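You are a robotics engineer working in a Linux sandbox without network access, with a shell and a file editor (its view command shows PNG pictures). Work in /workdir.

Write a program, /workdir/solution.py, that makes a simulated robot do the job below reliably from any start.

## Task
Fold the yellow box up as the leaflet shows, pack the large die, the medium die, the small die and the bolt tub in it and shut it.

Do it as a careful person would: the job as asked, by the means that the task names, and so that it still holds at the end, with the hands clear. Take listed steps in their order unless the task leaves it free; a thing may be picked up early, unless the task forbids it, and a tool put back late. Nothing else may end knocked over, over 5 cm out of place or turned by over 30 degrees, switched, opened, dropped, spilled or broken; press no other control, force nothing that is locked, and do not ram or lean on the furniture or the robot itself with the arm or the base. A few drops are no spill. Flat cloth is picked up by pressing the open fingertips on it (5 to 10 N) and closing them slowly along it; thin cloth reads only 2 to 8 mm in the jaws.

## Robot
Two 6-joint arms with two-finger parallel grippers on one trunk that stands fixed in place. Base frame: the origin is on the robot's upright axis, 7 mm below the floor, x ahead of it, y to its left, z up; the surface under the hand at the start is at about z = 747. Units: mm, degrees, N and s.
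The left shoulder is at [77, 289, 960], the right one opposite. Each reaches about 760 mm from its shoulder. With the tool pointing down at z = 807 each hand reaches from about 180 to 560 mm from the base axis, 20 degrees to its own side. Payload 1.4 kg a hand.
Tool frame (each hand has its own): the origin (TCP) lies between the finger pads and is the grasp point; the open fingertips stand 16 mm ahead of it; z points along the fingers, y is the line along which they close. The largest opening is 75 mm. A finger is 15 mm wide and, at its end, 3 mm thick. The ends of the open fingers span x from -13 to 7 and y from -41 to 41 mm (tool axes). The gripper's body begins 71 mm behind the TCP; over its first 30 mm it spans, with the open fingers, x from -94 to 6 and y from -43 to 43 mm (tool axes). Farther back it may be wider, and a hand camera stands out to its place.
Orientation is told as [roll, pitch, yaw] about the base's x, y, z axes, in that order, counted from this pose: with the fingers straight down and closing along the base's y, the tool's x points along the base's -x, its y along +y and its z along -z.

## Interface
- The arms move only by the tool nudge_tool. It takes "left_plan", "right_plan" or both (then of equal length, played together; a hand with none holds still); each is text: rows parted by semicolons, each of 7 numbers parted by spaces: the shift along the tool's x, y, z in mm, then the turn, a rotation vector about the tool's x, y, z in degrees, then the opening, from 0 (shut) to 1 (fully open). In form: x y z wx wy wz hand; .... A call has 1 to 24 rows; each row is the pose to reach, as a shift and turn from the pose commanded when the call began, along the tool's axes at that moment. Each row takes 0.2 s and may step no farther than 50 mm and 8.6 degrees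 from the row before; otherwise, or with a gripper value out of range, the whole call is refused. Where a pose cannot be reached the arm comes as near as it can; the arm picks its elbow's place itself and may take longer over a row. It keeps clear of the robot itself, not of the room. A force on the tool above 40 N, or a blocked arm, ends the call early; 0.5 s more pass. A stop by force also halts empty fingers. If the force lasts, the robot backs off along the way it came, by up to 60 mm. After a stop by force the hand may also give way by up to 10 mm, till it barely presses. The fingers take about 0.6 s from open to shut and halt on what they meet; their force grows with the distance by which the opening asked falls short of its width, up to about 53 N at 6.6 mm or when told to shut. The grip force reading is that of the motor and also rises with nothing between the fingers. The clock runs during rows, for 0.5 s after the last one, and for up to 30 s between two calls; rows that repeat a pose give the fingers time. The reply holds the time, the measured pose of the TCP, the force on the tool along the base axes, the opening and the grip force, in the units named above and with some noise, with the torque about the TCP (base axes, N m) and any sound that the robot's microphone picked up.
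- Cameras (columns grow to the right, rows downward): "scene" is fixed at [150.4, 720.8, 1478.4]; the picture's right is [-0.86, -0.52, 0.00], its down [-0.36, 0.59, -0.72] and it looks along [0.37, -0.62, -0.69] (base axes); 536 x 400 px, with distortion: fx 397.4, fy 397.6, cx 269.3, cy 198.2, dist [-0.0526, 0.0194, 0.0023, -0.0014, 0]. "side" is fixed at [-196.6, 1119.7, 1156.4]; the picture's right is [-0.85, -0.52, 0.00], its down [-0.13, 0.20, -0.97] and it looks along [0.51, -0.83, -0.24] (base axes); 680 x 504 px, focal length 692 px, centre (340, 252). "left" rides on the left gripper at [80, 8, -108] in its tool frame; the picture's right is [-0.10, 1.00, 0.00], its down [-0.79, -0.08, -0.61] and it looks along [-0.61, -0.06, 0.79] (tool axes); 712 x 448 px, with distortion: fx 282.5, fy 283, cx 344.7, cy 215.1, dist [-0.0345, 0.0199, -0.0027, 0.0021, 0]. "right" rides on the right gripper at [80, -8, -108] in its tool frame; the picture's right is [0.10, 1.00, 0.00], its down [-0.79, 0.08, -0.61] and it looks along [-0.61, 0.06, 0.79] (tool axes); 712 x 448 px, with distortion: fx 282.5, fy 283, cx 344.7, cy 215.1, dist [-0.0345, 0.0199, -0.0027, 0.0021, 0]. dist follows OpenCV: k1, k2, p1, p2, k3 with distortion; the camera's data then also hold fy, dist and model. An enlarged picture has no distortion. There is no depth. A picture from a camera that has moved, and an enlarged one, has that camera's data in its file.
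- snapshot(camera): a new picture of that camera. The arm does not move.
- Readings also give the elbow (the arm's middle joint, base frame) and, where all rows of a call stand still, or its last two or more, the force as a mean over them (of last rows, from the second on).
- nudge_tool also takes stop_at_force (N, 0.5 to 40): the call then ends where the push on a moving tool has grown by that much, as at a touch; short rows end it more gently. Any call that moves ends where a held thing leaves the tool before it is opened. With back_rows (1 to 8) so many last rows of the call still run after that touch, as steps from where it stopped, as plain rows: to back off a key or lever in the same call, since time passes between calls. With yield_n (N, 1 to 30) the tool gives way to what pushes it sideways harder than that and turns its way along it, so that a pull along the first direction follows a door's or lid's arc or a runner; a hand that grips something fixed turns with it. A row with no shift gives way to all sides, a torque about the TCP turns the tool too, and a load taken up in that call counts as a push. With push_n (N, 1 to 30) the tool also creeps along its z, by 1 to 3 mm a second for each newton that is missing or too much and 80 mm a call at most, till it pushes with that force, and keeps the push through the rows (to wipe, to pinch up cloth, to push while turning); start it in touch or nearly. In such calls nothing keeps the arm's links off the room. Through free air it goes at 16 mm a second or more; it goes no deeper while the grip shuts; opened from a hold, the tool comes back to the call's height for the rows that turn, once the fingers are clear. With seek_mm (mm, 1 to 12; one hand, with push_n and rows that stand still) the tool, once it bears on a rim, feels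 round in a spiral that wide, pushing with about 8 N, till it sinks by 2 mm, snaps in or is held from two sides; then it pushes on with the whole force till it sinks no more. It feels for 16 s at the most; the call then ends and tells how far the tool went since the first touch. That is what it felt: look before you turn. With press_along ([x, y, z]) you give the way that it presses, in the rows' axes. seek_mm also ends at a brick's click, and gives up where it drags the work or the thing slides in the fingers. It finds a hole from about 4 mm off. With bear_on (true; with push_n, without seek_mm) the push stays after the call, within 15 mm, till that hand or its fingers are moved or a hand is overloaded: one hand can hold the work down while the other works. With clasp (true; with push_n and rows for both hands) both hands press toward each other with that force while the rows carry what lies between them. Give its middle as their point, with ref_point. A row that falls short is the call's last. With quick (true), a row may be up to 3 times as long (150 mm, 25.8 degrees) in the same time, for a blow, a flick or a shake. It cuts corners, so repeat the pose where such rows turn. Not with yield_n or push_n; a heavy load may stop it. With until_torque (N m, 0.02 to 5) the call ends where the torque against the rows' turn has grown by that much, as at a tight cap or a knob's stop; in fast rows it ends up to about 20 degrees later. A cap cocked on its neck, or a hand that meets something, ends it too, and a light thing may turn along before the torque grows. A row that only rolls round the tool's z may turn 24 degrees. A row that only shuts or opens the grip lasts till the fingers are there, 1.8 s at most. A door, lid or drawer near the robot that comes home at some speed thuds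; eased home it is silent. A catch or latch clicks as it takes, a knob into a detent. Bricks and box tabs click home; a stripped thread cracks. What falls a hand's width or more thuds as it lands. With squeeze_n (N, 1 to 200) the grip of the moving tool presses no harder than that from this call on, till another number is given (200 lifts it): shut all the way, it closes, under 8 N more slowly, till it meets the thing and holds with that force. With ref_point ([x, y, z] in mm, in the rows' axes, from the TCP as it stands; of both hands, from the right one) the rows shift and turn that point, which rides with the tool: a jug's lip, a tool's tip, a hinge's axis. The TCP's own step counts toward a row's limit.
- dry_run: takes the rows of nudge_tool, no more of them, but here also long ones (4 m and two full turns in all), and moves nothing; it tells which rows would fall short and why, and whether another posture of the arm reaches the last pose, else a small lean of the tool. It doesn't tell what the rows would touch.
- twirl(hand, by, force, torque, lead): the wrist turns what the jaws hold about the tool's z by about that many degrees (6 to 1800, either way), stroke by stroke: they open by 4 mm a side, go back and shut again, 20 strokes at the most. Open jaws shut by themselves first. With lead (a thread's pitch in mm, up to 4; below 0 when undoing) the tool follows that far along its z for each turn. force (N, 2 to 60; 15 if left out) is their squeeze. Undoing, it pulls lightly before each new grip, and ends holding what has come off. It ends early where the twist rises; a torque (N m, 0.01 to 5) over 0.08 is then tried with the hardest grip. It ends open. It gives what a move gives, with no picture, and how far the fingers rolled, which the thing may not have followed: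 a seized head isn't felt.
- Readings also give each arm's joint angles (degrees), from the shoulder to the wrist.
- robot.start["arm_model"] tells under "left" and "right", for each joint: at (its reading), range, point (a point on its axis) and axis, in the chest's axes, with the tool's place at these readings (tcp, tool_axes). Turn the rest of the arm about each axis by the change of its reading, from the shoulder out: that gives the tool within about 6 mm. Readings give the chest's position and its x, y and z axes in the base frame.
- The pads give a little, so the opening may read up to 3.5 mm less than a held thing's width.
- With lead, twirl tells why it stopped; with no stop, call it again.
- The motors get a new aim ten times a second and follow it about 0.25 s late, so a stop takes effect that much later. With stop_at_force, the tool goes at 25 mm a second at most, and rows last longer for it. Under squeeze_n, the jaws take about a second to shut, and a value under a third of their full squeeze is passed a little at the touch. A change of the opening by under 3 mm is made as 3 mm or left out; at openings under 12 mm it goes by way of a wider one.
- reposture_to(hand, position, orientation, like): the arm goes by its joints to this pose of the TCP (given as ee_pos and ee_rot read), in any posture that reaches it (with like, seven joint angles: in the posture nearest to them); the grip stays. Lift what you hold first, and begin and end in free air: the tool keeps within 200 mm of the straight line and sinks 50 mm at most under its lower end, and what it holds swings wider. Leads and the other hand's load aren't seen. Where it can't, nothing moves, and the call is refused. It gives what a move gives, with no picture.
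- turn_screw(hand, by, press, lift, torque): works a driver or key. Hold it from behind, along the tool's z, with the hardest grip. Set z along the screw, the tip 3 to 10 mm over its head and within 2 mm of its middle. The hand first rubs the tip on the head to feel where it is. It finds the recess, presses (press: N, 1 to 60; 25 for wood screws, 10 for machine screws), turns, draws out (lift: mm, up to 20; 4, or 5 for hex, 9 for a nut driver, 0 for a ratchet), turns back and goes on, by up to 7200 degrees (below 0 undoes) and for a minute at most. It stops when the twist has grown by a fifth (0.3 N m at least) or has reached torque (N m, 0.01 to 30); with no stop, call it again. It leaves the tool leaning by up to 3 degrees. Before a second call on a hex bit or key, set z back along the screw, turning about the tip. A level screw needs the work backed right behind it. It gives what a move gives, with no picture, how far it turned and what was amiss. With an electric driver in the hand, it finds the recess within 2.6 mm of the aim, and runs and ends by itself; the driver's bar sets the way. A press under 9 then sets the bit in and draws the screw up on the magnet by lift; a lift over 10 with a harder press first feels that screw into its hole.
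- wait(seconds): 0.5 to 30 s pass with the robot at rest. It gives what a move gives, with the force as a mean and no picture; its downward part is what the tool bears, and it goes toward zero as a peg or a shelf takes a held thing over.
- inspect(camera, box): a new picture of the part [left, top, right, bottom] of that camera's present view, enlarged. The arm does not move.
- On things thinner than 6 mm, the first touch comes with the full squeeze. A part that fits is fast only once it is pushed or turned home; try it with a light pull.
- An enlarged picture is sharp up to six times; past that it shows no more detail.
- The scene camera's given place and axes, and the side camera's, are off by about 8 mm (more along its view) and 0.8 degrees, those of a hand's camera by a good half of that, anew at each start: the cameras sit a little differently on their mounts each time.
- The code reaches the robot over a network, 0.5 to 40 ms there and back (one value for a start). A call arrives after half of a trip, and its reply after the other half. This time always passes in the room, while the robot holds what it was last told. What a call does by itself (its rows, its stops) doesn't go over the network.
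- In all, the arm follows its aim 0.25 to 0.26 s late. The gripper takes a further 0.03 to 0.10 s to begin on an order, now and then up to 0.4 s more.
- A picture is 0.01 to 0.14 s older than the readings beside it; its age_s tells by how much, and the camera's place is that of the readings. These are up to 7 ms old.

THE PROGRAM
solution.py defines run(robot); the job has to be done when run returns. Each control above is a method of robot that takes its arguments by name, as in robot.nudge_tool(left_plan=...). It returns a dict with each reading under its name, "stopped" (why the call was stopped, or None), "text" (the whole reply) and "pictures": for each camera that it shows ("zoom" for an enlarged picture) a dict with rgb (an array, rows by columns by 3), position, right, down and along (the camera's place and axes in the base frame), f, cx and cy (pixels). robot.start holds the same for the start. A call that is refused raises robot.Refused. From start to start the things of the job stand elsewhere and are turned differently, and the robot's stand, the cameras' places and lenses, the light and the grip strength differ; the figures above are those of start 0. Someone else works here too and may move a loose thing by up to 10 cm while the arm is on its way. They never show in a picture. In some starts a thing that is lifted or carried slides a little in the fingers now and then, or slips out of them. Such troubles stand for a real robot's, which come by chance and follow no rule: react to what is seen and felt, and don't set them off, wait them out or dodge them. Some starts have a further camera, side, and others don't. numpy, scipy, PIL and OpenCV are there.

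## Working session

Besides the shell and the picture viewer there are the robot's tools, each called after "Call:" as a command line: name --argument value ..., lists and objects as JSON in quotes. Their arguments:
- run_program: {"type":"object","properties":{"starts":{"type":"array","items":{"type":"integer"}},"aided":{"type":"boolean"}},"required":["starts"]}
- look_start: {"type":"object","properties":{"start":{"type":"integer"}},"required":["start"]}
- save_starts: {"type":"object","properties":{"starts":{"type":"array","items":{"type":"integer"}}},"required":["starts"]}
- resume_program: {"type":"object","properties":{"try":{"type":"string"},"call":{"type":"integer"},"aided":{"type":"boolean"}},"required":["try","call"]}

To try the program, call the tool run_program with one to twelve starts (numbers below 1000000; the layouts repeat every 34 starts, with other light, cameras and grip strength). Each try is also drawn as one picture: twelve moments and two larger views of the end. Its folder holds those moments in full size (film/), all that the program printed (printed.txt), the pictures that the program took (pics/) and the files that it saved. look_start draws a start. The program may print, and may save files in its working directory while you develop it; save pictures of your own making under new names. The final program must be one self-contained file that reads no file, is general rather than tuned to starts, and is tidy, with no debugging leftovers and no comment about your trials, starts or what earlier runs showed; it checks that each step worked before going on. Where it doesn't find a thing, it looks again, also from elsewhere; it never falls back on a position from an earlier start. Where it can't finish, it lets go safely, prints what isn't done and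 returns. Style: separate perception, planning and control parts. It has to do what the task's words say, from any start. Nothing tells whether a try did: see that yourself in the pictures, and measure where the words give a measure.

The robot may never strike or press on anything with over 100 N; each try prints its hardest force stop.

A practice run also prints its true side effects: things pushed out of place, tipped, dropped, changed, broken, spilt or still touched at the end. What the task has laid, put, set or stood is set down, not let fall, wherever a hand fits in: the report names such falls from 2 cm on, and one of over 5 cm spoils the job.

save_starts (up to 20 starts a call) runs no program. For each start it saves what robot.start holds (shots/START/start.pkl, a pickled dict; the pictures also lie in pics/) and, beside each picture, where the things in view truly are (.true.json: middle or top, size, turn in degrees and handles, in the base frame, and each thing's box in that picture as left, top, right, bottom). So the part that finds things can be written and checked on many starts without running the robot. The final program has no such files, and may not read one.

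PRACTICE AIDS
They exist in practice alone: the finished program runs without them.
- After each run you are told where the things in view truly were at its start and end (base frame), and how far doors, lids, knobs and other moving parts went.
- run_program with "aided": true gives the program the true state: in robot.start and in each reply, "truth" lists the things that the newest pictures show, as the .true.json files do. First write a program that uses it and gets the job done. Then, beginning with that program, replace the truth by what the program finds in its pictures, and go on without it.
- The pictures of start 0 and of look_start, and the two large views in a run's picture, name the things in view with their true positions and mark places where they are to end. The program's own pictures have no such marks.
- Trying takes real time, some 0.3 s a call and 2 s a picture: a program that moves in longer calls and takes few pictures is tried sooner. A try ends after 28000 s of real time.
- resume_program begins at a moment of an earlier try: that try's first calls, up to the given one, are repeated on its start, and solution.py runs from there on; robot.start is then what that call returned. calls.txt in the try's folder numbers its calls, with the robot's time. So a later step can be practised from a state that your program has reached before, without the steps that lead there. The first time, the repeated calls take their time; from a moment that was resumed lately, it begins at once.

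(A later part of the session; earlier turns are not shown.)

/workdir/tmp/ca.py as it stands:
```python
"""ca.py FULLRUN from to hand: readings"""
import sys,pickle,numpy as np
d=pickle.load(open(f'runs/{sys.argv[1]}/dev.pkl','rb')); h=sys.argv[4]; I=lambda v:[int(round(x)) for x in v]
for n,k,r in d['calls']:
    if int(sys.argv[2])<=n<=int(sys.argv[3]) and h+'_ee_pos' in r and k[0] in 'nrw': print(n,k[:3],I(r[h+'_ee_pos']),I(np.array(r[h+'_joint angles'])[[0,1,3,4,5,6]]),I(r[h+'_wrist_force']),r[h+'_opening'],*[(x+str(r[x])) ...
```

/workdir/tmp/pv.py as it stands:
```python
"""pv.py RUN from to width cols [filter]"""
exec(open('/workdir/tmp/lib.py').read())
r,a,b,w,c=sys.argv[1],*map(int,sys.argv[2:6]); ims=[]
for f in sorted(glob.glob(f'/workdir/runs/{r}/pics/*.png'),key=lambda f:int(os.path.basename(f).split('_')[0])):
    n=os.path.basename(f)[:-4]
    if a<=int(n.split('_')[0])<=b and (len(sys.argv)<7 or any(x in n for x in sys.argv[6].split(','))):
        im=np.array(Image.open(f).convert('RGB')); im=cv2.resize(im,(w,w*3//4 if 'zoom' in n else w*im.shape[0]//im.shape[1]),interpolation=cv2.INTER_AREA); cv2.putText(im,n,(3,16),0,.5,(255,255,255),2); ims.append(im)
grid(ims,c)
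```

```bash
cd /workdir && cat src/packing.py
```

```text
LID_RANGES = {"back": (10, 92), "lid": (-10, 98)}
LID_HOLD = 82.0


def take_up(bench, item, way):
    """Finds an item close by, grips it and lifts it."""
    rig, arm, grip = bench.rig, way.arm, way.keys[0]
    bench.make_way(arm, way.keys)
    bench.travel(arm, grip @ APPROACH, way.opening)
    rig.settle(arm, tolerance=3)
    seen_at, likeness = sight(item, bench.eyes.from_hand(arm), bench.box)
    if likeness < ITEM_SEEN or np.linalg.norm(seen_at - item.place) > 22:
        raise Hindered(f"the {item.name} is not where it was")
    grip = min((pose(p=seen_at - item.place) @ grip @ pose(p=(0, 0, -short)) for short in range(5)), key=lambda T: max(arm.solve(T)[1], 1))
    rig.go({arm: [grip @ APPROACH, grip @ pose(p=(0, 0, -10))]}, 60)
    rig.settle(arm, tolerance=2)
    rig.go({arm: grip}, 40)
    rig.set_grip({arm: 0}, squeeze_n=25 if item.lidded else 45)
    check_hold(arm, item)
    item.place = None
    rig.go({arm: Step(arm.pose_at(raised(arm, grip, bench.room.level + 50)), force=(0, 0, item.weight))}, 80)
    check_hold(arm, item)


def check_hold(arm, item):
    if arm.opening < item.radius or arm.squeeze < 10:
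        raise Hindered(f"the {item.name} is not in the hand")


def set_down(bench, item, way):
    """Carries the held item to its place, stands it there and looks whether it does stand."""
    rig, arm, release = bench.rig, way.arm, way.keys[1]
    bench.travel(arm, above(release, OVER_WALL), weight=item.weight)
    rig.settle(arm, tolerance=2)
    check_hold(arm, item)
    rig.go({arm: [Step(above(release, 8), force=(0, 0, item.weight)), Step(release, force=(0, 0, -3), speed=15)]}, 50)
    check_hold(arm, item)
    rig.go({arm: [Step(release, arm.opening + 12)] * 3 + [above(release, OVER_WALL)]}, 70, squeeze_n=200)
    rig.set_grip({arm: 1})
    item.place, likeness, _ = pinpoint(item, way.place, [bench.eyes.from_hand(arm)], bench.box)
    if likeness < ITEM_SEEN:
        bench.find()


def transfer(bench, item, way):
    if way.cost > OUT_OF_REACH:
        raise GiveUp(f"the {item.name} is out of reach")
    try:
        take_up(bench, item, way)
        set_down(bench, item, way)
        item.shifts += 1
    except Hindered:
        item.failures.append(way)
        raise


def way_aside(bench, item):
    """The way to stand an item on a free part of the table that is easy to reach."""
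    return best_transfer(bench.room, bench.box, bench.rig.arms, item, free_places(bench.room, bench.box, bench.rig.right, item))


def is_packed(box, item):
    return panel_at(apply(inv(box.pose), item.place[None])[:, :2])[0] == 0


def pack(bench, item):
    """Puts an item into a free corner of the box; one that stands too far off is first brought nearer."""
    way = best_transfer(bench.room, bench.box, bench.rig.arms, item, free_corners(bench.room, bench.box, item))
    if way.cost > 12 and item.shifts < 3 and (aside := way_aside(bench, item)).cost < way.cost - 6:
        way = aside
    transfer(bench, item, way)


def on_flap(hinge, lid, flap, along, deeper=0.0, force=(0, 0)):
    """The waypoint, seen from the front wall's crease, with shut fingers on the flap of the lowered lid."""
    place = [-2 * FLOOR_HALF - deeper, WALL] + LID * ray(90 - lid) + along * ray(90 - lid - flap)
    return hinge.step(np.maximum(place, (-np.inf, WALL + 8)), -40, 0, force=force)


def is_past(front, arm):
    """Whether the fingers have got in over the front wall, so that the flap has not caught on it."""
    return front.place_of(arm)[0][0] < -2 * TOP


def tuck_flap(bench, lowering, tucking, deeper):
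    """One hand pushes the flap in and the other lowers the lid. Tells whether that sank so far that the flap must be inside."""
    rig, upper, lower = bench.rig, lowering.arm, tucking.arm
    bench.glance([lower], {"lid": (50, 77)})
    hinge, front = lowering.hinge.on(bench.box), tucking.hinge.on(bench.box)
    lid, flap = bench.box.folds["back"] + bench.box.folds["lid"] - 90, min(bench.box.folds["flap"], 60)
    if lid > 70:
        rig.go({upper: on_lid(hinge, 90, lid, LID_HOLD, -35, (-1, -2))}, 30)
    misread = hinge.place_of(upper)[0][1] - under_lid(90, lid, LID_HOLD)[1]
    rig.go({lower: on_flap(front, lid, flap - 28, 36)})
    rig.settle(lower, tolerance=2)
    rig.go({lower: [on_flap(front, lid, angle, along, more, 2 * ray(-lid - angle))
                    for angle, along, more in np.linspace((flap, 32, 0), (113, 35, deeper), 5)]}, 30)
    bench.note("tucked", lower)
    if not is_past(front, lower):
        rig.go({upper: on_lid(hinge, 90, 56, LID_HOLD, -35), lower: on_flap(front, 60, 115, 35, deeper, (-2, 1))}, 30)
    for press in (5, 9) if is_past(front, lower) else ():
        rig.go({upper: on_lid(hinge, 90, 80, LID_HOLD, -35, (-1, -press)),
                lower: on_flap(front, 80, 108, 15, deeper, (-2, -press / 4))}, 20)
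        bench.note("lowered", upper)
        if hinge.place_of(upper)[0][1] - np.clip(misread, -5, 4) < under_lid(90, 78, LID_HOLD)[1]:
            return True
    rig.go({upper: on_lid(hinge, 90, 61, LID_HOLD, -35),
            lower: [on_flap(front, 61, *place) for place in ((113, 20, deeper), (70, 34), (flap - 28, 65))]}, 30)
    return False


def shut_lid(bench, lowering, tucking):
    """One hand lowers the lid, the other tucks its flap in behind the front wall, and the first presses it home."""
    rig, upper, lower = bench.rig, lowering.arm, tucking.arm
    bench.make_way(upper, bench.box.pose @ lowering.keys)
    _, lid, along = raise_back_wall(bench, lowering, 92)
    hinge = lowering.hinge.on(bench.box)
    rig.go({upper: [on_lid(hinge, 90, *stage, -35) for stage in np.linspace((lid, along), (64, LID_HOLD), 6)[1:]]}, 50)
    rig.settle(upper, tolerance=2)
    bench.box = bench.box.folded({"back": 90, "lid": 64, "flap": min(bench.box.folds["flap"], 60)})
    bench.travel(lower, on_flap(tucking.hinge.on(bench.box), 64, bench.box.folds["flap"] - 28, 65).T, 0)
    if not any(tuck_flap(bench, lowering, tucking, deeper) for deeper in (6, 11, 16)):
        raise Hindered("the flap does not go in")
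    rig.go({lower: [tucking.hinge.on(bench.box).hand(place, -40) for place in ((8, 64), (60, 100))]}, 50)
    press_home(bench, lowering)


def press_home(bench, lowering):
    """Presses the lid down, lets go, and looks after a while whether it has stayed there."""
    rig, arm, hinge = bench.rig, lowering.arm, lowering.hinge.on(bench.box)
    rig.go({arm: on_lid(hinge, 90, 90, 100, -35, (0, -4))}, 30)
    for press in (8, 13, 18):
        rig.go({arm: on_lid(hinge, 90, 92, 100, -35, (0, -press))}, 30)
        bench.note("home", arm)
        if hinge.place_of(arm)[0][1] < WALL + 1:
            break
    rig.go({arm: [on_lid(hinge, 90, angle, 100, -35) for angle in (90, 70, 50, 20)]}, 50)
    bench.box = bench.box.folded({"back": 88, "lid": 91, "flap": 88, "near_wing": 92, "far_wing": 92})
    rig.take(rig.robot.wait(seconds=5))
    bench.observe(rig.arms, LID_RANGES)
```

```bash
cd /workdir && cat src/job.py
```

```text
# ====================================================================================================
# The job: the steps in their order, each checked before the next
# ====================================================================================================

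COST_LIMITS = (7, 15, 40)
SHUT, AJAR = 5.0, 14.0


class Task:
    """One step of the job: the least angles that it has to leave, the plans by which it can be done, and the move that does it.

    The tasks that it needs have to be still in order whenever it is begun."""

    def __init__(self, label, least, plans, act, tries, needs=()):
        self.label, self.least, self.plans, self.act, self.tries, self.needs = label, least, plans, act, tries, needs
        self.leeway = 0

    def done(self, folds):
        """A crease that has been folded far enough, or as far as it will go, may sag a little."""
        lack = max(angle - folds[name] for name, angle in self.least.items())
        if lack < 0 or not self.tries:
            self.leeway = 4 if self.tries else 9
        return lack < self.leeway


def folding_stages(bench):
    """The leaflet's steps in their order; the tasks within a stage may be done in any order."""
    arms, rig = bench.rig.arms, bench.rig

    def task(label, least, move, act, tries, needs=()):
        return Task(label, least, lambda folds: [[move]], partial(act, bench), tries, needs)

    def crease(name, goal, enough):
        low, steep = (bending(arms, name, steepest) for steepest in (STEEP, 90))
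        return Task(name, {name: enough}, lambda folds: [[low if folds[name] < STEEP else steep]], partial(bend, bench, goal=goal), 18)

    def ear(name, enough):
        return Task(name, {name: enough}, lambda folds: ear_plans(arms, name, folds[name]), partial(turn_ear, bench, name=name), 7)

    front_ears = [ear("near_front_ear", 75), ear("far_front_ear", 75)]
    back_ears = [ear("near_back_ear", 85), ear("far_back_ear", 85)]
    front = task("front", {"front": 25}, front_raising(rig.right), partial(raise_front, delays=iter((1, 4, 7, 10, 13))), 12, front_ears)
    top = task("top", {"roll": 27}, top_creasing(rig.right), crease_top, 4)
    return [
        [crease("near_side", 168, 81), crease("far_side", 168, 81)],
        front_ears + back_ears,
        [front],
        [top],
        [task("roll", {"front": 84, "roll": 165}, front_rolling(rig.right), roll_front, 10, front_ears + [front])],
        [crease("near_wing", 180, 90), crease("far_wing", 180, 90), crease("flap", 114, 52)],
        [task("lid", {"back": 14}, lid_lifting(arms), lift_lid, 6, back_ears)],
        [task("back", {"back": 28}, lid_pushing(rig.left), push_lid_up, 6)],
    ]


def perform(bench, task, way, pin):
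    """Does one move, with the other hand pinning the box or out of the way."""
    task.tries -= 1
    if pin is None:
        bench.make_way(way.arm, bench.box.pose @ way.keys)
    else:
        bench.pin(pin)
        bench.glance()
    try:
        task.act(way)
    except Hindered:
        way.cost += 2
        bench.room.setbacks.append(bench.box.pose)
        raise
    bench.room.setbacks.clear()
    bench.unpin()


def bring_in_reach(bench, choices, later=()):
    """Of some tasks, each given by its plans, the number of the easiest with its way and pin, if one is in reach.

    Otherwise the box is shifted or an item cleared out of its way, and None is given."""
    room, arms = bench.room, bench.rig.arms
    options = [(k, *best_start(room, bench.box, plans, arms)) for k, plans in enumerate(choices)]
    *best, cost = min(options, key=lambda option: option[-1])
    for limit in COST_LIMITS:
        if cost < limit:
            return best
        if limit == COST_LIMITS[0]:
            with suppress(GiveUp):
                bench.find()
        if berth := best_berth(room, bench.box, arms, choices, later, limit):
            return relocate(bench, *berth)
        if limit > COST_LIMITS[0] and (item := item_in_the_way(room, bench.box, arms, choices, limit)):
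            return transfer(bench, item, way_aside(bench, item))
    raise GiveUp("the box cannot be brought within reach")


def persist(bench, step, tries, items_shown=True):
    """Repeats a step till it tells that nothing is left to do; after a hindrance the hands let go and all is looked at anew."""
    hindered = False
    for _ in range(tries):
        try:
            if hindered:
                bench.let_go()
                bench.examine(LID_RANGES if bench.box.folds["back"] > 10 else {})
            if hindered and items_shown:
                bench.find()
            hindered = False
            if step():
                return True
        except (Hindered, bench.rig.robot.Refused) as trouble:
            print("Trying again:", trouble)
            hindered = True
    return False


def fold_next(bench, stage, later):
    """Does one move for the easiest open task of a stage; tells whether the cameras show none to be open."""
    if len(stage) > 1 and all(task.done(bench.box.folds) for task in stage):
        bench.examine()
    folds = bench.box.folds
    left = [task for task in stage if not task.done(folds)]
    if undone := [need for task in left for need in task.needs if not need.done(folds)]:
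        left, later = undone, left + later
    for task in left:
        if not task.tries:
            raise GiveUp(f"the {task.label} does not fold")
    if left and (easiest := bring_in_reach(bench, *([task.plans(folds) for task in tasks] for tasks in (left, later)))):
        perform(bench, left[easiest[0]], *easiest[1:])
    return not left


@cache
def last_moves(rig):
    return [lid_lowering(rig.left), flap_tucking(rig.right)] + [stowing(rig.right, corner) for corner in CORNERS]


def pack_next(bench):
    """Packs the first item that is not in the box; tells whether all have been seen in it, and a last look shows none outside."""
    left = [item for item in bench.room.items if not is_packed(bench.box, item)]
    if len(left) == len(bench.room.items) and not bring_in_reach(bench, [[last_moves(bench.rig)]]):
        return False
    if left:
        pack(bench, left[0])
    else:
        with suppress(GiveUp):
            bench.find()
    bench.glance([bench.rig.right])
    return not left and all(is_packed(bench.box, item) for item in bench.room.items)


def shut_next(bench):
    """Shuts the lid unless the cameras show it shut, and tells whether they do. One that is just ajar is only pressed."""
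    if lid_gap(bench.box) > SHUT:
        lowering, tucking = (best_way(bench.room, bench.box, move, bench.rig.arms)[0] for move in last_moves(bench.rig)[:2])
        if lid_gap(bench.box) > AJAR:
            shut_lid(bench, lowering, tucking)
        else:
            bench.travel(lowering.arm, on_lid(lowering.hinge.on(bench.box), 90, 62, 100, -35).T, 0)
            press_home(bench, lowering)
    return lid_gap(bench.box) <= SHUT


def lid_gap(box):
    """By how many degrees the lid is short of shut."""
    return max(180 - box.folds["back"] - box.folds["lid"], 75 - box.folds["back"])


def fold_box(bench):
    bench.survey()
    stages = folding_stages(bench)
    for k, stage in enumerate(stages):
        if not persist(bench, partial(fold_next, bench, stage, sum(stages[k + 1:], [])), 12 + 18 * len(stage)):
            raise GiveUp("the hands do not get on with the " + " or the ".join(task.label for task in stage))


def pack_box(bench):
    if not persist(bench, partial(pack_next, bench), 26):
        raise GiveUp("not all the items are seen in the box")


def shut_box(bench):
    if not persist(bench, partial(shut_next, bench), 6, items_shown=False):
        raise GiveUp("the lid does not stay shut")


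def run(robot):
    bench = Bench(robot)
    left = {"folding the box": fold_box, "packing the box": pack_box, "shutting the box": shut_box}
    try:
        for name in list(left):
            left[name](bench)
            del left[name]
        print("The box is folded, packed and shut.")
    except (GiveUp, Hindered, robot.Refused, ValueError) as trouble:
        print(f"Not done: {', '.join(left)} ({trouble})")
        with suppress(robot.Refused):
            bench.let_go()
    for arm in bench.rig.arms:
        with suppress(Hindered, robot.Refused):
            bench.park(arm)
```

```bash
cd /workdir && grep -n "" runs/161_start655/dev.txt | sed -n '/#6[4-9][0-9] /,$p' | head -60 | cut -c1-220
```

```text
134:   spot#646 large die shift [ 0.5 -1.5] like 0.96 err 1
135:  see#648 (432,21,-1)  agree 0.84/333
136:#648 t=1382 pack -
137:   move#648 m R (624,-114)>(469,48) tilt 30 cost 5
138:   spot#652 medium die shift [ 3.   4.1 -1.2] like 0.96 err 2
139:   spot#663 medium die shift [-3.5 -3.5] like 0.97 err 3
140:  see#665 (432,21,-1)  agree 0.85/404
141:#665 t=1407 pack -
142:   move#665 s R (432,-180)>(395,-0) tilt 0 cost 1
143:   settle#670 r [6.3, 5.9, 5.9, 4.6, 1.3]
144:   spot#671 small die shift [-2.3  1.4  1.8] like 0.96 err 4
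145:   spot#684 small die shift [-3.  0.] like 0.77 err 1
146:  see#686 (432,21,-1)  agree 0.88/402
147:#686 t=1436 pack -
148:   move#686 b R (509,-176)>(469,-2) tilt 20 cost 2
149:   spot#691 bolt tub shift [ 1.9  2.1 -1.4] like 0.90 err 1
150:   settle#699 r [5.2, 5.9, 3.6, 1.5]
151:   spot#703 bolt tub shift [-3.5 -4. ] like 0.83 err 1
152:  see#705 (432,21,-1)  agree 0.88/378
153:#705 t=1464 pack -
154:   find#707 1 ['m1', 'l1', 's1', 'b2']
155:   find#709 2 ['l2', 'm1', 's2', 'b2']
156:   find#712 3 ['l2', 'm3', 's2', 'b2']
157:  see#714 (432,21,-1)  agree 0.88/374
158:#714 t=1482 shut -
159:   settle#720 l [34.4, 32.2]
160:PRINT #720 Trying again: something is in the left hand's way
161:  see#731 (434,8,-1) back=45 lid=23 agree 0.67/432 moved 13/0 TRUE flap=51 SEEN flap=47
162:  examined#731 front=90 top=90 inner=90 back=45 lid=23 flap=47 ns=90 nfe=90 nbe=88 nw=82 fs=90 ffe=90 fbe=91 fw=98
163:#731 t=1526 shut -
164:   settle#738 l [10.1, 7.5, 3.2, 1.0]
165:  see#741 (303,-125,-27) lid=78 agree 0.02/2 moved 187/26 TRUE lid=33 flap=51 SEEN lid=78 flap=47 POSE OFF 154.7/25.1
166:   tucked#744 tip [ -4.1 -47.4  73.4] dev [-4.1 -3.4  0.4] op 0.0 lid=24 flap=83 nw=79
167:   lowered#746 tip [ 0.3  0.5 81.7] dev [ 0.3  7.8 17.6] op 0.0 lid=32 flap=82
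168:   lowered#748 tip [-0.2 -0.5 79.9] dev [-0.2  6.8 15.8] op 0.0 lid=35 flap=82
169:  see#752 (322,-127,-32) lid=77 agree 0.04/4 moved 175/31 TRUE lid=24 flap=52 SEEN lid=77 flap=47 POSE OFF 139.1/30.2
170:   tucked#756 tip [ -2.1 -36.   76. ] dev [-2.1  3.   3. ] op 0.0 lid=24 flap=52 nw=79
171:   lowered#758 tip [ 0.1  2.5 79.8] dev [ 0.1  9.9 15.6] op 0.0 lid=31
172:   lowered#760 tip [-0.2  2.1 78.3] dev [-0.2  9.4 14.2] op 0.0 lid=32
173:  see#764 (307,-118,-31) lid=73 agree 0.04/3 moved 179/31 TRUE lid=24 SEEN lid=73 POSE OFF 146.7/29.9
174:   tucked#769 tip [ -1.6 -31.5  76. ] dev [-1.6  2.5  3. ] op 0.0 lid=24 flap=43 nw=79 fw=96
175:   lowered#771 tip [-0.1 -0.2 77.8] dev [-0.1  7.1 13.6] op 0.0 lid=37 fw=90
176:   lowered#773 tip [-0.9 -1.7 75.3] dev [-0.9  5.7 11.1] op 0.0 lid=41 fw=90
177:PRINT #775 Trying again: the flap does not go in
178:  see#786 (432,-43,0) back=88 lid=40 agree 0.53/376 moved 50/1 TRUE back=47 lid=20 flap=40 fw=93 SEEN back=88 lid=40 flap=46 fw=98 POSE OFF 5.0/0.3
179:  examined#786 front=90 top=90 inner=90 back=90 lid=38 flap=40 ns=90 nfe=90 nbe=86 nw=81 fs=90 ffe=90 fbe=92 fw=107 WAS flap=46 fw=98
180:#786 t=1629 shut -
181:  see#797 (296,-184,-25) lid=78 agree 0.07/6 moved 196/25 TRUE lid=32 fw=93 SEEN lid=78 fw=107 POSE OFF 161.2/24.7
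182:   tucked#803 tip [ -2.8 -47.1  72.7] dev [-2.8 -3.1 -0.4] op 0.0 lid=28 flap=48 fw=93
183:   lowered#805 tip [-0.4 -0.8 79.3] dev [-0.4  6.5 15.2] op 0.0 lid=33 flap=58 fw=93
184:   lowered#807 tip [-0.7 -1.1 78. ] dev [-0.7  6.2 13.8] op 0.0 lid=34 flap=60 fw=93
185:  see#811 (296,-183,-30) lid=68 agree 0.07/7 moved 196/30 TRUE lid=25 fw=93 SEEN lid=68 fw=107 POSE OFF 160.6/30.3
186:   settle#815 r [4.5, 6.5, 3.8, 0.8]
187:   tucked#816 tip [ -4.1 -37.7  71.7] dev [-4.1  1.3 -1.3] op 0.0 lid=26 flap=42 fw=92
188:   lowered#818 tip [-1.6 -0.2 75.3] dev [-1.6  7.2 11.1] op 0.0 lid=37 fw=88
189:   lowered#820 tip [-1.9 -1.1 72.9] dev [-1.9  6.2  8.7] op 0.0 lid=40 fw=88
190:  see#824 (297,-180,-30) lid=65 agree 0.05/5 moved 192/30 TRUE lid=24 fw=90 SEEN lid=65 fw=107 POSE OFF 157.6/30.5
191:   tucked#829 tip [ -2.4 -31.3  75.5] dev [-2.4  2.7  2.5] op 0.0 lid=24 fw=86
192:   lowered#831 tip [-3.5  4.2 70.7] dev [-3.5 11.6  6.6] op 0.0 lid=35 fw=81
193:   lowered#833 tip [-3.7  3.7 69.2] dev [-3.7 11.   5. ] op 0.0 lid=37 fw=81
```

```bash
cd /workdir && cat src/bench.py
```

```text
SEARCH_RADIUS = 830.0


def visits(place, foci):
    """How often a place has been looked at."""
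    return sum(np.linalg.norm(place - focus) < 30 for focus in foci)


class Eyes:
    """Takes pictures, with each camera where the calibration puts it and the arms masked."""

    def __init__(self, rig):
        self.rig = rig
        self.fixed = {name: picture for name, picture in rig.robot.start["pictures"].items() if name in ("scene", "side")}
        self.gains = {name: white_balance(View(picture), rig.arms) for name, picture in rig.robot.start["pictures"].items()}
        self.corrections = dict.fromkeys(sorted(self.fixed), np.eye(4))

    def masked(self, view):
        for arm in self.rig.arms:
            centres, radii = arm_balls(arm, arm.q, arm.opening)
            view.hide(centres, radii + 8)
        return view

    def from_hand(self, arm):
        view = View(self.rig.robot.snapshot(camera=arm.hand)["pictures"][arm.hand], self.gains[arm.hand])
        arm.q = arm.chain.ik(view.pose @ inv(arm.stated_mount))
        view.pose, view.spread = arm.pose @ arm.mount, np.repeat([0.4, 1.5], 3)
        return self.masked(view)

    def from_room(self, camera, points=None):
        """A fixed camera's view, enlarged round the points if some are given."""
        if points is None:
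            view = View(self.rig.robot.snapshot(camera=camera)["pictures"][camera], self.gains[camera])
        else:
            whole = View(self.fixed[camera])
            whole.pose = self.corrections[camera] @ whole.pose
            pixels, size = whole.project(points), np.array([whole.width, whole.height])
            corners = np.r_[np.clip(pixels.min(0) - 14, 0, size - 60), np.clip(pixels.max(0) + 14, 60, size)]
            view = View(self.rig.robot.inspect(camera=camera, box=[int(v) for v in corners])["pictures"]["zoom"], self.gains[camera])
        view.pose = self.corrections[camera] @ view.pose
        return self.masked(view)

    def from_around(self, points):
        return [self.from_room(camera, points) for camera in self.corrections]


class Bench:
    """The robot with what it knows of the room and the box: it looks, and takes the hands about without collisions."""

    def __init__(self, robot):
        self.rig = Rig(robot)
        self.eyes = Eyes(self.rig)
        self.room = self.box = None
        self.rests, self.pinning = {}, None

    def other(self, arm):
        return self.rig.right if arm is self.rig.left else self.rig.left

    def travel(self, arm, goal, width=None, weight=0.0):
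        """Takes a hand, and what it holds if that has a weight (N), through free air to a pose."""
        grip = arm.grip if width is None else width / JAWS
        if arm.solve(goal)[1] > 6:
            raise Hindered(f"the {arm.hand} hand does not reach its place")
        rows, lack = route(self.room, self.box, arm, self.other(arm), goal, max(arm.opening, grip * JAWS), 15 * (weight > 0))
        if lack > 14:
            raise Hindered(f"the {arm.hand} hand has no free way")
        grips = np.linspace(arm.grip, grip, len(rows) + 1)[1:]
        self.rig.play({arm: [(q, g, np.eye(6)[2] * weight) for q, g in zip(rows, grips)]}, **({} if weight else {"squeeze_n": 200}))
        if not arm.anchored and not weight:
            self.rig.anchor(arm, rows[-1])

    def park(self, arm):
        if arm.hand in self.rests and gap(arm.aim, self.rests[arm.hand])[0] > 30:
            self.travel(arm, self.rests[arm.hand], JAWS)

    def make_way(self, arm, poses):
        """Parks the other arm if it is in the way of these poses."""
        other, poses = self.other(arm), np.concatenate([poses, above(poses, 70)])
        if arm_clearance(other, other.q_aim, other.opening, arm, arm.angles(poses), JAWS) < 110:
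            self.park(other)

    def pin(self, way):
        """Presses the box to the table with shut fingers."""
        arm, T = way.arm, self.box.pose @ way.keys[0]
        self.make_way(arm, T[None])
        self.travel(arm, T @ pose(p=(0, 0, -60)), 0)
        self.rig.go({arm: T @ pose(p=(0, 0, -12))}, 120)
        self.rig.settle(arm, tolerance=3)
        self.pinning = arm
        self.rig.go({arm: [T, Step(T, force=(0, 0, -PIN_FORCE))]}, 25)
        excess = arm.force[2] - PIN_FORCE
        arm.gauge()
        if excess > 8:
            self.rig.go({arm: Step(T, force=(0, 0, excess / 4 - PIN_FORCE))})

    def unpin(self):
        if self.pinning:
            arm, self.pinning = self.pinning, None
            self.rig.go({arm: [arm.aim, above(arm.aim, 8), above(arm.aim, 8) @ pose(p=(0, 0, -60))]}, 120)

    def let_go(self):
        """Opens the jaws a little and lifts both hands clear of whatever they touch."""
        for arm in sorted(self.rig.arms, key=lambda arm: arm is self.pinning):
            grip = min(arm.opening + 16, JAWS) / JAWS
            with suppress(Hindered):
                self.rig.play({arm: [(arm.q, grip, np.zeros(6))] * 3}, squeeze_n=200)
            for away in (0, 30, 60):
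                with suppress(Hindered):
                    start = pose(p=(away, arm.side * away, 25 + away)) @ arm.pose
                    rows = np.linspace(arm.q, raised(arm, start, self.box.pose[2, 3] + 125), 3 if away else 8)[1:]
                    self.rig.play({arm: [(q, grip, np.zeros(6)) for q in rows]})
                    break
        self.pinning = None

    def glance(self, arms=(), loose=None):
        """Finds the box's place and folds anew with the fixed cameras and those of these hands. Gives the views."""
        views = [self.eyes.from_hand(arm) for arm in arms] + self.eyes.from_around(self.box.points())
        if is_seen(found := track_box(self.box, views, loose or {}), views):
            self.box = found
        return views

    def observe(self, arms, loose):
        """Finds what a move has made of the loose creases; if a glance shows too little, looks from elsewhere."""
        expected, views = self.box, self.glance(arms, loose)
        if not is_seen(self.box, views) or any(is_missing(self.box, views, name) for name in list(loose)[-1:]):
            self.box = expected.moved(self.box.pose)
            self.examine(loose, views)

    def examine(self, loose=None, views=()):
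        """Looks the box over with each hand's camera in turn, and again from other places till they show it."""
        self.unpin()
        views = list(views)
        for rank in (0, 9, 33):
            for arm in self.rig.arms:
                self.park(self.other(arm))
                views.append(self.look_at(arm, self.box.points()[::23], rank))
            views += self.eyes.from_around(self.box.points())
            found = review_folds(track_box(self.box, views, loose or {}), views, LOCKED if self.rig.clicked else [])
            if is_seen(found, views):
                self.box = found
                return
            self.park(self.rig.right)
            self.box, views = search_place(self.box, views + [self.eyes.from_room(camera) for camera in self.eyes.corrections]), []
        raise GiveUp("the box is not to be seen on the table")

    def look_at(self, arm, points, rank=0):
        """A view of some points from a good place for the hand's camera; a higher rank gives a less good one."""
        postures = lookouts(self.room, self.box, arm, self.other(arm), points)
        for q in np.roll(postures, -rank, 0)[:80:20]:
            with suppress(Hindered):
                self.travel(arm, arm.pose_at(q), JAWS)
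                return self.eyes.from_hand(arm)
        raise Hindered(f"the {arm.hand} hand has no place to look from")

    def find(self):
        """Finds the items anew. As one may be moved while it is sought, a search that fails is begun again with new pictures."""
        places = self.room.places(-60)
        places = places[np.linalg.norm(places - self.rig.right.chain.points[0], axis=1) < SEARCH_RADIUS]
        places[:, 2] += CARD * (panel_at(apply(inv(self.box.pose), places)[:, :2]) == 0)
        for rank, looks in ((0, 6), (4, 7), (8, 16)):
            if not (missing := self.search(places, looks, rank)):
                return
        raise GiveUp("the " + " and the ".join(item.name for item in missing) + " cannot be found")

    def search(self, places, looks, rank):
        """The right hand looks where the items were, where they seem to be, and at the rest of the table. Gives those not found."""
        items, unseen, close, foci = self.room.items, places[self.room.support(places) > 0][::23], [], []
        former = {item: item.place for item in items if item.place is not None}
        for arm in self.rig.arms:
            self.park(arm)
        far = self.eyes.from_around(unseen)
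        while True:
            found = find_items(items, places, far + close, self.box)
            missing = [item for item in items
                       if item not in found or item_scores(item, found[item][None], close, self.box, 3)[0] < ITEM_SEEN]
            over = not missing or len(close) == looks
            for item in items:
                item.place = former.get(item) if over and item in missing else found.get(item, former.get(item))
            if over:
                return missing
            for mistaken in (found[item] for item in missing if item in found and visits(found[item], foci) > 2):
                places = places[np.linalg.norm(places - mistaken, axis=1) > 25]
            guesses = [known[item] for known in (former, found) for item in missing if item in known and visits(known[item], foci) < 3]
            focus = unseen[unseen[:, 1].argmin()] + [0, 80, 0]
            if guesses and len(close) % 3 < 2:
                focus = min(guesses, key=lambda guess: visits(guess, foci))
            close.append(self.look_at(self.rig.right, focus + square(40, 40), rank + 12 * visits(focus, foci)))
            foci.append(focus)
            distances = np.linalg.norm(unseen - focus, axis=1)
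            left = (distances > 90) & ~(close[-1].sees(unseen) & (distances < 250))
            unseen = unseen[left] if left.any() else unseen

    def look_round(self, arm, sightings):
        """Calibrates an arm and its camera by looking at the flat blank from many sides; gives the views."""
        self.park(self.other(arm))
        postures = lookouts(self.room, self.box, arm, self.other(arm), self.box.points()[::23])
        views, close_ups = [], []
        for choice in (postures, postures[1::3], postures[2::3]):
            for q in spread_out(choice, 7, arm.q):
                with suppress(Hindered):
                    self.travel(arm, arm.chain.fk(q), JAWS)
                close_ups.append(View(self.rig.robot.inspect(camera=arm.hand, box=FINGERTIP_WINDOW)["pictures"]["zoom"]))
                view = self.eyes.from_hand(arm)
                if locate_camera(view, self.box, [4.0, 25.0]):
                    views.append(view)
                    sightings.append((arm, arm.q, inv(self.box.pose) @ view.pose))
                    self.box = Box(calibrate_arms(sightings, self.box.pose)[0])
            if len(views) >= 5 and calibrate_mount(arm, close_ups):
                self.box = Box(calibrate_arms(sightings, self.box.pose)[0])
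                return views
        raise GiveUp(f"the {arm.hand} hand's camera does not find the flat box")

    def chart(self, views):
        """Maps the table from these views, and picks the places where the arms rest."""
        self.room = map_room(views, self.box)
        places = [np.array(self.eyes.fixed[camera]["position"]) for camera in self.eyes.corrections]
        self.rests = {arm.hand: resting_pose(self.room, self.box, arm, places) for arm in self.rig.arms}

    def survey(self):
        """Finds the flat blank, calibrates the arms and the cameras on it, and maps the table."""
        rig, eyes = self.rig, self.eyes
        scene = eyes.masked(View(eyes.fixed["scene"], eyes.gains["scene"]))
        self.box = fit_box(Box(search_blank(scene, ROUGH_LEVEL)[0]), [scene], (12, 8, 5, 4), 20, {})[0]
        self.chart([scene])
        for arm in rig.arms:
            rig.anchor(arm)
        sightings, views = [], []
        for arm in rig.arms:
            views += self.look_round(arm, sightings)
        self.park(rig.right)
        for view, sighting in zip(views, sightings):
            view.pose = self.box.pose @ sighting[2]
        for camera in list(eyes.corrections):
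            view = eyes.from_room(camera, self.box.points())
            stated = view.pose
            if locate_camera(view, self.box, [1.0, 8.0]):
                eyes.corrections[camera] = view.pose @ inv(stated)
                views.append(eyes.from_room(camera))
            else:
                del eyes.corrections[camera]
        self.chart(views)
        self.room.items = [Item(name) for name in ITEM_PROFILES]
        self.find()
```

```bash
cd /workdir && cat src/track.py && sed -n '/^def under_lid/,$p' src/folding.py && ls runs/161_start655/pics | sed -n '/^7[0-4]/p' | tr '\n' ' '; python tmp/ca.py 161_start655 714 722 left
```

```text
CARRIES = np.array([[crease in lineage(name) for crease in NAMES] for name in NAMES])
EDGE_CONTRAST, SURPRISE, BOX_SEEN = 20.0, 10.0, 0.25
FOLD_RANGES = ([{name: (-3, 112)} for name in ("near_side", "far_side")] + [{"front": (-3, 93), "top": (-5, 185)}]
               + [{name: (-30, 118)} for name in NAMES if name.endswith("ear")] + [{"back": (-3, 93), "lid": (-15, 100)}]
               + [{name: (-3, 112)} for name in ("near_wing", "far_wing", "flap")])
LOCKED = ["front", "top", "inner", "near_side", "far_side", "near_front_ear", "far_front_ear"]
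SPRUNG_SHAPES = ({"front": 50, "top": 40, "inner": 60}, {"front": 48, "top": 35, "inner": 25},
                 {"back": 58, "lid": 50, "flap": 58}, {"back": 58, "lid": 50, "flap": 0}, {"back": 22, "lid": 55}, {"back": 38, "lid": 85})


def card_met(frames, eye, targets):
    """For rays from the eye through targets, how far (mm) past the target each panel is met; infinite where it isn't."""
    R, p = frames[:, :3, :3], frames[:, None, :3, 3]
    start, way = (eye - p) @ R, (targets - eye) @ R
    share = (CARD / 2 - start[..., 2]) / np.where(np.abs(way[..., 2]) < 1e-6, 1e-6, way[..., 2])
    met = panel_at(start[..., :2] + share[..., None] * way[..., :2]) == np.arange(len(frames))[:, None]
    return np.where(met & (share > 0), (share - 1) * np.linalg.norm(targets - eye, axis=1), np.inf).T


class Edges:
    """The rims of the named panels that a view ought to show, and how far off (mm) it shows an edge for each."""

    def __init__(self, view, box, names, reach):
        frames, eye = np.array(list(box.panels.values())), view.pose[:3, 3]
        folds = np.abs([box.folds[name] for name in NAMES])
        chosen = np.isin(RIM_PANEL, [NAMES.index(name) for name in names])
        chosen &= (RIM_BEYOND < 0) | (folds[np.maximum(RIM_PANEL, RIM_BEYOND)] > 25)
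        panel, cut = RIM_PANEL[chosen], RIM_BEYOND[chosen] < 0
        R = frames[panel, :3, :3]
        points, outward, face = turned(R, RIM_POINT[chosen]) + frames[panel, :3, 3], turned(R, RIM_NORMAL[chosen]), R[..., 2]
        sight = unit(eye - points)
        facing = (sight * face).sum(1)
        points = points + face * np.sign(facing)[:, None] * CARD / 2
        across = unit(np.cross(sight, np.cross(outward, face))) * np.sign(facing)[:, None]
        own = np.eye(len(NAMES), dtype=bool)[panel]
        covered = ((card_met(frames, eye, points) < 0) & ~own).any(1)
        backed = (np.isfinite(card_met(frames, eye, points + 2.5 * across)) & ~own).any(1)
        shown = view.sees(points) & view.sees(points + 3 * across) & ~covered & (np.abs(facing) > 0.08) & (cut | ~backed)
        self.panel, self.points, self.across, self.backed = panel[shown], points[shown], across[shown], backed[shown]
        self.measure(view, reach)

    def measure(self, view, reach):
        pixels = view.project(self.points)
        per_mm = view.project(self.points + self.across) - pixels
        self.grain = np.maximum(1 / (np.linalg.norm(per_mm, axis=1) + 1e-6), 0.6)
        steps = np.linspace(-reach, reach, 2 * int(np.clip(2.5 * reach, 4, 30)) + 1)
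        inner, outer = (sample(view.smooth, pixels[:, None] + per_mm[:, None] * (steps + s * self.grain[:, None])[..., None])
                        for s in (-1.3, 1.3))
        darkening = (inner[..., 1] - outer[..., 1]) * (yellowness(inner) > 35)
        drop = np.maximum(yellowness(inner) - yellowness(outer), 0.45 * darkening)
        shading = 0.8 * np.abs(darkening) * (yellowness(outer) > 35)
        contrast = np.where(self.backed[:, None], np.maximum(drop, shading), drop)
        k, rows = (contrast * (1 - 0.3 * (steps / reach) ** 2))[:, 1:-1].argmax(1) + 1, np.arange(len(pixels))
        a, b, c = (contrast[rows, k + i] for i in (-1, 0, 1))
        self.offset = steps[k] + (steps[1] - steps[0]) * np.clip(0.5 * (a - c) / np.minimum(a - 2 * b + c, -1e-6), -1, 1)
        self.found = b > EDGE_CONTRAST
        self.strength = np.clip(b / EDGE_CONTRAST - 0.5, 0, 1)

    def score(self):
        """Rims that are shown count for this shape of the box, missing ones against it."""
        return (self.strength - np.where(self.backed, 0.3, 0.5)).sum()


def edge_rows(edges, box, view):
    """How the edges move with the box's shift and turn and its folds, and with the camera's turn and shift."""
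    frames = box.panels
    axes = np.array([frames[name][:3, :3] @ [*PANELS[name][2], 0] for name in NAMES])
    pivots = np.array([apply(frames[name], [*PANELS[name][1], CARD / 2]) for name in NAMES])
    axes[0] = [0, 0, 1]
    turns = (np.cross(axes, edges.points[:, None] - pivots) * edges.across[:, None]).sum(-1) * CARRIES[edges.panel]
    camera = np.c_[np.radians(np.cross(edges.points - view.pose[:3, 3], edges.across)), edges.across]
    return np.c_[edges.across[:, :2], np.radians(turns)], -camera


def fit_box(box, views, reaches, place_spread, fold_spread, names=NAMES):
    """Fits the box, and the views' poses within their spread, to the edges. Gives it and the doubt about each fold."""
    spread = np.concatenate([np.array([1, 1, 0.3]) * place_spread, [fold_spread.get(name, 0.01) for name in NAMES[1:]]]
                            + [view.spread for view in views])
    total, count = np.zeros(len(spread)), len(NAMES) + 2
    for reach in reaches:
        rows, offsets, grains = [], [], []
        for k, view in enumerate(views):
            edges = Edges(view, box, names, reach)
            row = np.zeros((len(edges.points), len(spread)))
            row[:, :count], row[:, count + 6 * k:count + 6 * k + 6] = edge_rows(edges, box, view)
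            used = edges.found & ((reach < 5) | ~edges.backed)
            rows.append(row[used]), offsets.append(edges.offset[used]), grains.append(edges.grain[used])
        J, offset, grain = np.vstack(rows), np.concatenate(offsets), np.concatenate(grains)
        step = np.zeros(len(spread))
        for scale in (0.6, 0.3, 0.2, 0.2):
            weight = 1 / (1 + ((offset - J @ step) / (scale * reach + 0.2 * grain)) ** 2) / (2.5 * grain + 0.2 * reach) ** 2
            H = (J.T * weight) @ J + np.diag(spread ** -2.0)
            step = np.linalg.solve(H, (J.T * weight) @ offset - total / spread ** 2)
        total += step
        box = Box(level_pose(*(box.pose[:3, 3] + [*step[:2], 0]), yaw_of(box.pose) + step[2]),
                  {name: box.folds[name] + change for name, change in zip(NAMES[1:], step[3:])})
        for view, change in zip(views, step[count:].reshape(-1, 6)):
            view.pose = pose(nudged(change)[:3, :3] @ view.pose[:3, :3], view.pose[:3, 3] + change[3:])
    return box, dict(zip(NAMES, np.sqrt(np.diag(np.linalg.inv(H)))[2:]))


def agreement(box, views, names=NAMES):
    """The share of the box's outline that the views show where it ought to be, and the number of such points."""
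    edges = [Edges(view, box, names, 3.0) for view in views]
    good = np.concatenate([(e.found & (np.abs(e.offset) < 0.7 + 0.6 * e.grain))[~e.backed] for e in edges])
    return good.sum() / max(len(good), 1), good.sum()


def is_seen(box, views):
    return agreement(box, views)[0] > BOX_SEEN


def search_place(box, views, span=130.0, turn=45.0):
    """The place near its last one at which most of the box falls on yellow."""
    body = apply(inv(box.pose), box.points())[::17]
    shifts = np.array(list(product(np.linspace(-span, span, 27), np.linspace(-span, span, 27), [0]))) + box.pose[:3, 3]
    masks = [cv2.GaussianBlur((yellowness(view.smooth) > card_threshold(view)).astype(np.float32), (0, 0), 2) for view in views]
    best = (-np.inf, box)
    for yaw in yaw_of(box.pose) + np.linspace(-turn, turn, 19):
        points = body @ rot("z", yaw).T + shifts[:, None]
        score = sum(np.where(view.sees(points), sample(mask, view.project(points)), 0.75).sum(1) for view, mask in zip(views, masks))
        if score.max() > best[0]:
            best = (score.max(), box.moved(level_pose(*shifts[score.argmax()], yaw)))
    return best[1]


def likeness(box, views, names):
    return sum(Edges(view, box, names, 1.6).score() for view in views)


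def search_fold(box, views, name, low, high, apart=()):
    """The box with one crease at the angle that the views bear out best. The front wall's top counts as one with the next."""
    names = NAMES if name == "lid" else [panel for panel in carried_by(name) if panel not in apart]
    angles = np.arange(low, high + 1, 2.5)
    if name == "top":
        name, tops = "roll", np.clip(np.outer((0.1, 0.5, 0.75, 0.97), angles), angles - 125, 95)
        shapes = [{"top": top, "inner": angle - top} for row in tops for top, angle in zip(row, angles)]
    else:
        shapes = [{name: angle} for angle in angles]
    return max(map(box.folded, shapes), key=lambda b: likeness(b, views, names) - 0.05 * abs(b.folds[name] - box.folds[name]))


def search_folds(box, views, loose):
    """The box fitted to the views after a search through the range of each loose crease."""
    for name, (low, high) in loose.items():
        later = [crease for crease in loose if name in lineage(crease)[1:]]
        box = search_fold(box, views, name, low, high, carried_by(*later))
    locked = LOCKED if box.folds["roll"] > 165 else []
    return fit_box(box, views, (4.5, 3, 2, 1.5), 3, {name: 15 if name in loose else 0.1 if name in locked else 4 for name in NAMES})[0]


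def is_missing(box, views, name):
    """Whether the views lack much of the rim that they ought to show of a panel."""
    shown = np.concatenate([Edges(view, box, ["inner" if name == "top" else name], 1.6).strength for view in views])
    return shown.sum() < max(0.6 * len(shown), 10)


def track_box(box, views, loose):
    """Follows the box from its expected state; loose gives the range of each crease that may be far from that.

    Where that fits badly, it is also tried sprung open and at other places."""
    steady = [name for name in NAMES if name not in carried_by(*loose)]
    shapes = [box] + [box.folded(shape) for shape in SPRUNG_SHAPES if set(list(shape)[:2]) <= set(loose)]
    fits = []
    for strayed, shape in [(0, box), *product((1, 2), shapes)]:
        tried = [copy(view) for view in views]
        fit = search_place(shape, views) if strayed > 1 else shape
        fit = fit_box(fit, tried, *(((14, 9, 6, 4, 2.5), 15) if strayed else ((4, 2.5), 3)), {}, steady)[0]
        if shape is not box:
            fit = fit_box(fit, tried, (14, 9, 6), 3, dict.fromkeys(carried_by(*loose), 8))[0]
        fit = search_folds(fit, tried, loose if shape is box else {})
        fits.append((likeness(fit, tried, NAMES) - SURPRISE * strayed / 2, fit, tried))
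        if max(agreement(*fit[1:])[0] for fit in fits) > (0.92 if not strayed else 0.55 if shape is shapes[-1] else 0.8):
            break
    _, fit, tried = max(fits, key=lambda fit: fit[0])
    views[:] = tried
    return fit


def review_folds(box, views, settled):
    """The box with any crease, but for the settled ones, put right that the views clearly show at quite another angle."""
    for ranges in (ranges for ranges in FOLD_RANGES if not ranges.keys() & settled):
        other = search_folds(box, [copy(view) for view in views], ranges)
        change = max(abs(other.folds[name] - box.folds[name]) for name in (name.replace("top", "roll") for name in ranges))
        if (change > (25 if "top" in ranges and box.folds["roll"] > 160 else 3) and not is_missing(other, views, list(ranges)[-1])
                and likeness(other, views, NAMES) > likeness(box, views, NAMES) + SURPRISE):
            box = other
    return box
704_right.json 704_right.png 705_right.json 705_right.png 706_zoom.json 706_zoom.png 710_right.json 710_right.png 721_right.json 721_right.png 722_right.json 722_right.png 723_zoom.json 723_zoom.png 730_right.json 730_right.png 743_right.json 743_right.png 744_right.json 744_right.png 745_zoom.json 745_zoom.png 715 nud [236, 406, 936] [-26, -7, 121, 64, 90, -28] [4, 2, 1] 74.9 
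716 nud [443, 294, 873] [-13, 45, 75, 70, 51, -19] [-6, -2, 0] 0.0 
717 nud [440, 122, 888] [10, 37, 86, 49, 51, 11] [2, 0, -2] 0.0 
718 nud [438, 58, 885] [18, 38, 85, 42, 53, 21] [-8, 3, 2] 0.0 
719 nud [438, 35, 862] [21, 42, 83, 39, 56, 25] [-2, 8, 16] 0.0 
720 nud [437, 34, 860] [21, 42, 83, 38, 54, 25] [-4, 15, 24] 0.0 
721 nud [440, 34, 861] [20, 43, 83, 38, 52, 25] [1, 0, -1] 16.1 
722 nud [437, 39, 878] [20, 42, 80, 44, 52, 26] [0, 0, -4] 16.1 
```

```bash
cd /workdir && grep -n "def raise_back_wall" -B22 -A48 src/folding.py; grep -n "def under_lid" -A12 src/*.py; grep -n "def lid_lowering" -A14 src/*.py; sed -n 112,133p runs/161_start655/dev.txt | cut -c1-200; python tmp/pv.py 161_start655 700 745 480 3
```

```text
269-
270-def lift_lid(bench, way, goal=62.0):
271-    """Takes the flap by its faces and lifts the lid and the back wall off the table."""
272-    rig, arm, box = bench.rig, way.arm, bench.box
273-    start, rest, grip = box.folds["back"], springs_back_to(goal), partial(flap_grip, way.hinge, way.lean, box)
274-    bench.travel(arm, grip(start, 60), 30)
275-    rig.settle(arm, tolerance=2)
276-    rig.go({arm: grip(start)}, 50)
277-    rig.set_grip({arm: 0}, squeeze_n=25)
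278-    rig.go({arm: [grip(back) for back in np.linspace(start, goal, 8)[1:]]}, 80)
279-    bench.note("lifted", arm)
280-    rig.go({arm: [grip(back) for back in np.linspace(goal, rest, 4)[1:]]
281-            + [Step(grip(rest), width) for width in (10, 20, 30)] + [grip(rest, 70)]}, 80, squeeze_n=200)
282-    bench.box = box.folded({"back": rest - 8})
283-    bench.observe([arm], {"back": (0, 60), "lid": (-15, 45), "flap": (20, 90)})
284-
285-
286-def on_lid(hinge, back, lid, along, lean=-40, force=(0, 0)):
287-    """The waypoint with shut fingers on the lid's outer face, so far from its crease."""
288-    return hinge.step(under_lid(back, lid, along), lean, 4, -1, force, jaws=0)
289-
290-
291:def raise_back_wall(bench, way, goal):
292-    """Shut fingers behind the lid push till the back wall stands. Gives their path, the lid's angle and their place on it."""
293-    hinge, back, lid = way.hinge.on(bench.box), bench.box.folds["back"], bench.box.folds["lid"]
294-    along, give = (108, 25) if lid < 22 else (25, 4)
295-    touch = under_lid(back, lid, along)
296-    outside = np.array([max(under_lid(back, lid, LID)[0], touch[0]) + 30, touch[1] - 6])
297-    bench.travel(way.arm, hinge.hand(outside + [10, 50], -40), 0)
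298-    arc = [on_lid(hinge, back + share * (goal - back), lid + share * give, along) for share in np.linspace(0, 1, 8)]
299-    bench.rig.go({way.arm: [hinge.hand(outside, -40)] + arc}, 60)
300-    return arc, lid + give, along
301-
302-
303-def push_lid_up(bench, way):
304-    """Creases the back wall, so that the lid stays up."""
305-    arc = raise_back_wall(bench, way, 85)[0]
306-    bench.note("pushed", way.arm)
307-    bench.rig.go({way.arm: arc[:1:-1] + [way.hinge.on(bench.box).hand(under_lid(35, 0, LID + 25), -40)]}, 90)
308-    bench.box = bench.box.folded({"back": 35, "lid": 7})
309-    bench.observe([way.arm], {"back": (10, 80), "lid": (-15, 45)})
310-
311-
312-def relocate(bench, way, target):
313-    """Carries the box by a wall."""
314-    rig, arm, start = bench.rig, way.arm, bench.box.pose
315-    hold, hover = way.keys
316-    bench.make_way(arm, np.array([start @ hold, target @ hold]))
317-    bench.travel(arm, start @ hover, way.opening)
318-    rig.settle(arm, tolerance=2)
319-    rig.go({arm: start @ hold}, 60)
320-    rig.set_grip({arm: 0}, squeeze_n=28)
321-    rig.go({arm: [above(blend(start, target, share) @ hold, 7) for share in np.linspace(0, 1, 5)]}, 70, squeeze_n=200)
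322-    rig.settle(arm, tolerance=3)
323-    bench.box = bench.box.moved(target)
324-    rig.go({arm: [Step(target @ hold, speed=30)] + [Step(target @ hold, way.opening)] * 3 + [target @ hover]}, 80)
325-    bench.observe([arm], {})
src/ways.py:161:def under_lid(back, lid, along):
src/ways.py-162-    """The place on the lid's outer face so far from its crease, seen from the back wall's crease."""
src/ways.py-163-    return WALL * ray(back) + along * ray(back + lid) - CARD / 2 * ray(back + lid + 90)
src/ways.py-164-
src/ways.py-165-
src/ways.py-166-def lid_pushing(arm):
src/ways.py-167-    keys = [(215, 95), (205, 38), under_lid(16, 0, 108), under_lid(55, 15, 110), under_lid(90, 25, 105)]
src/ways.py-168-    ways = [Way(arm, [hinge.hand(key, -40) for key in keys], 0, cost, hinge=hinge)
src/ways.py-169-            for hinge, cost in hinges("back", (0, -35, 35), (0, -12, 12, -24, 24))]
src/ways.py-170-    return Move(ways, pins_at([(x, y, 0) for x in (-45, 0, 45) for y in (-35, -22, -10)]), [{"back": 84, "lid": lid} for lid in (0, 25)])
src/ways.py-171-
src/ways.py-172-
src/ways.py-173-def lid_lowering(arm):
src/ways.py:173:def lid_lowering(arm):
src/ways.py-174-    keys = [((175, 85), -40), ((185, 140), -40), (under_lid(70, 15, 105), -40), (under_lid(90, 66, 95), -35), (under_lid(90, 92, 100), -35)]
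src/ways.py-175-    return Move([Way(arm, [hinge.hand(*key) for key in keys], 0, cost, hinge=hinge)
src/ways.py-176-                 for hinge, cost in hinges("back", (0, -25, 25), (0, -12, 12, -24, 24))])
src/ways.py-177-
src/ways.py-178-
src/ways.py-179-def flap_tucking(arm):
src/ways.py-180-    return Move([Way(arm, [hinge.hand(place, -40) for place in ((58, 100), (-22, 72), (-14, 56))], 0, cost, hinge=hinge)
src/ways.py-181-                 for hinge, cost in hinges("front", (0, -25, 25), (0, -12, 12, -24, 24))])
src/ways.py-182-
src/ways.py-183-
src/ways.py-184-HAND_CORNERS = np.array([[80, 0, -120, 17], [-80, -40, -65, 18], [-80, 40, -65, 18], [-10, -50, -50, 12], [-10, 50, -50, 12],
src/ways.py-185-                         [0, -38, 12, 4], [0, 38, 12, 4], [-43, 0, -175, 28]], float)
src/ways.py-186-
src/ways.py-187-
   lifted#570 tip [-40.1 155.4 179.8] dev [-0.1  4.2 -4.3] op 2.4 back=53 lid=11 flap=36
  see#574 (448,70,0) back=16 lid=1 flap=47 agree 0.90/399
   find#578 1 ['m1', 'l1', 's1', 'b1']
   find#580 2 ['l3', 'm1', 's1', 'b2']
   find#582 3 ['m3', 'l3', 's1', 'b2']
   find#584 4 ['s2', 'm3', 'l3', 'b2']
#584 t=1247 carry l to (460,60,20)
  see#597 (464,61,20)  agree 0.93/416
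#597 t=1278/1424 back l (0, 1, 0) pin [-45. -10.] tilt 20
  see#602 (464,61,20)  agree 0.96/312
   pushed#605 tip [ -0.1  48.1 146.1] dev [-0.1  6.8 -3.9] op 0.0 back=90 lid=14 flap=51
  see#609 (464,62,20) back=36 lid=2 agree 0.77/339
#610 t=1311 pack -
   find#613 1 ['m1', 'l1', 's1', 'b1']
   find#615 2 ['l4', 'm1', 's1', 'b3']
   find#617 3 ['m3', 's1', 'l4', 'b3']
   find#619 4 ['s2', 'm3', 'l4', 'b2']
#619 t=1331 carry r to (430,20,0)
  see#631 (432,21,-1)  agree 0.89/428
#631 t=1352 pack -
   move#631 l R (527,-90)>(395,49) tilt 0 cost 2
   spot#635 large die shift [0. 3. 0.] like 0.95 err 2
```

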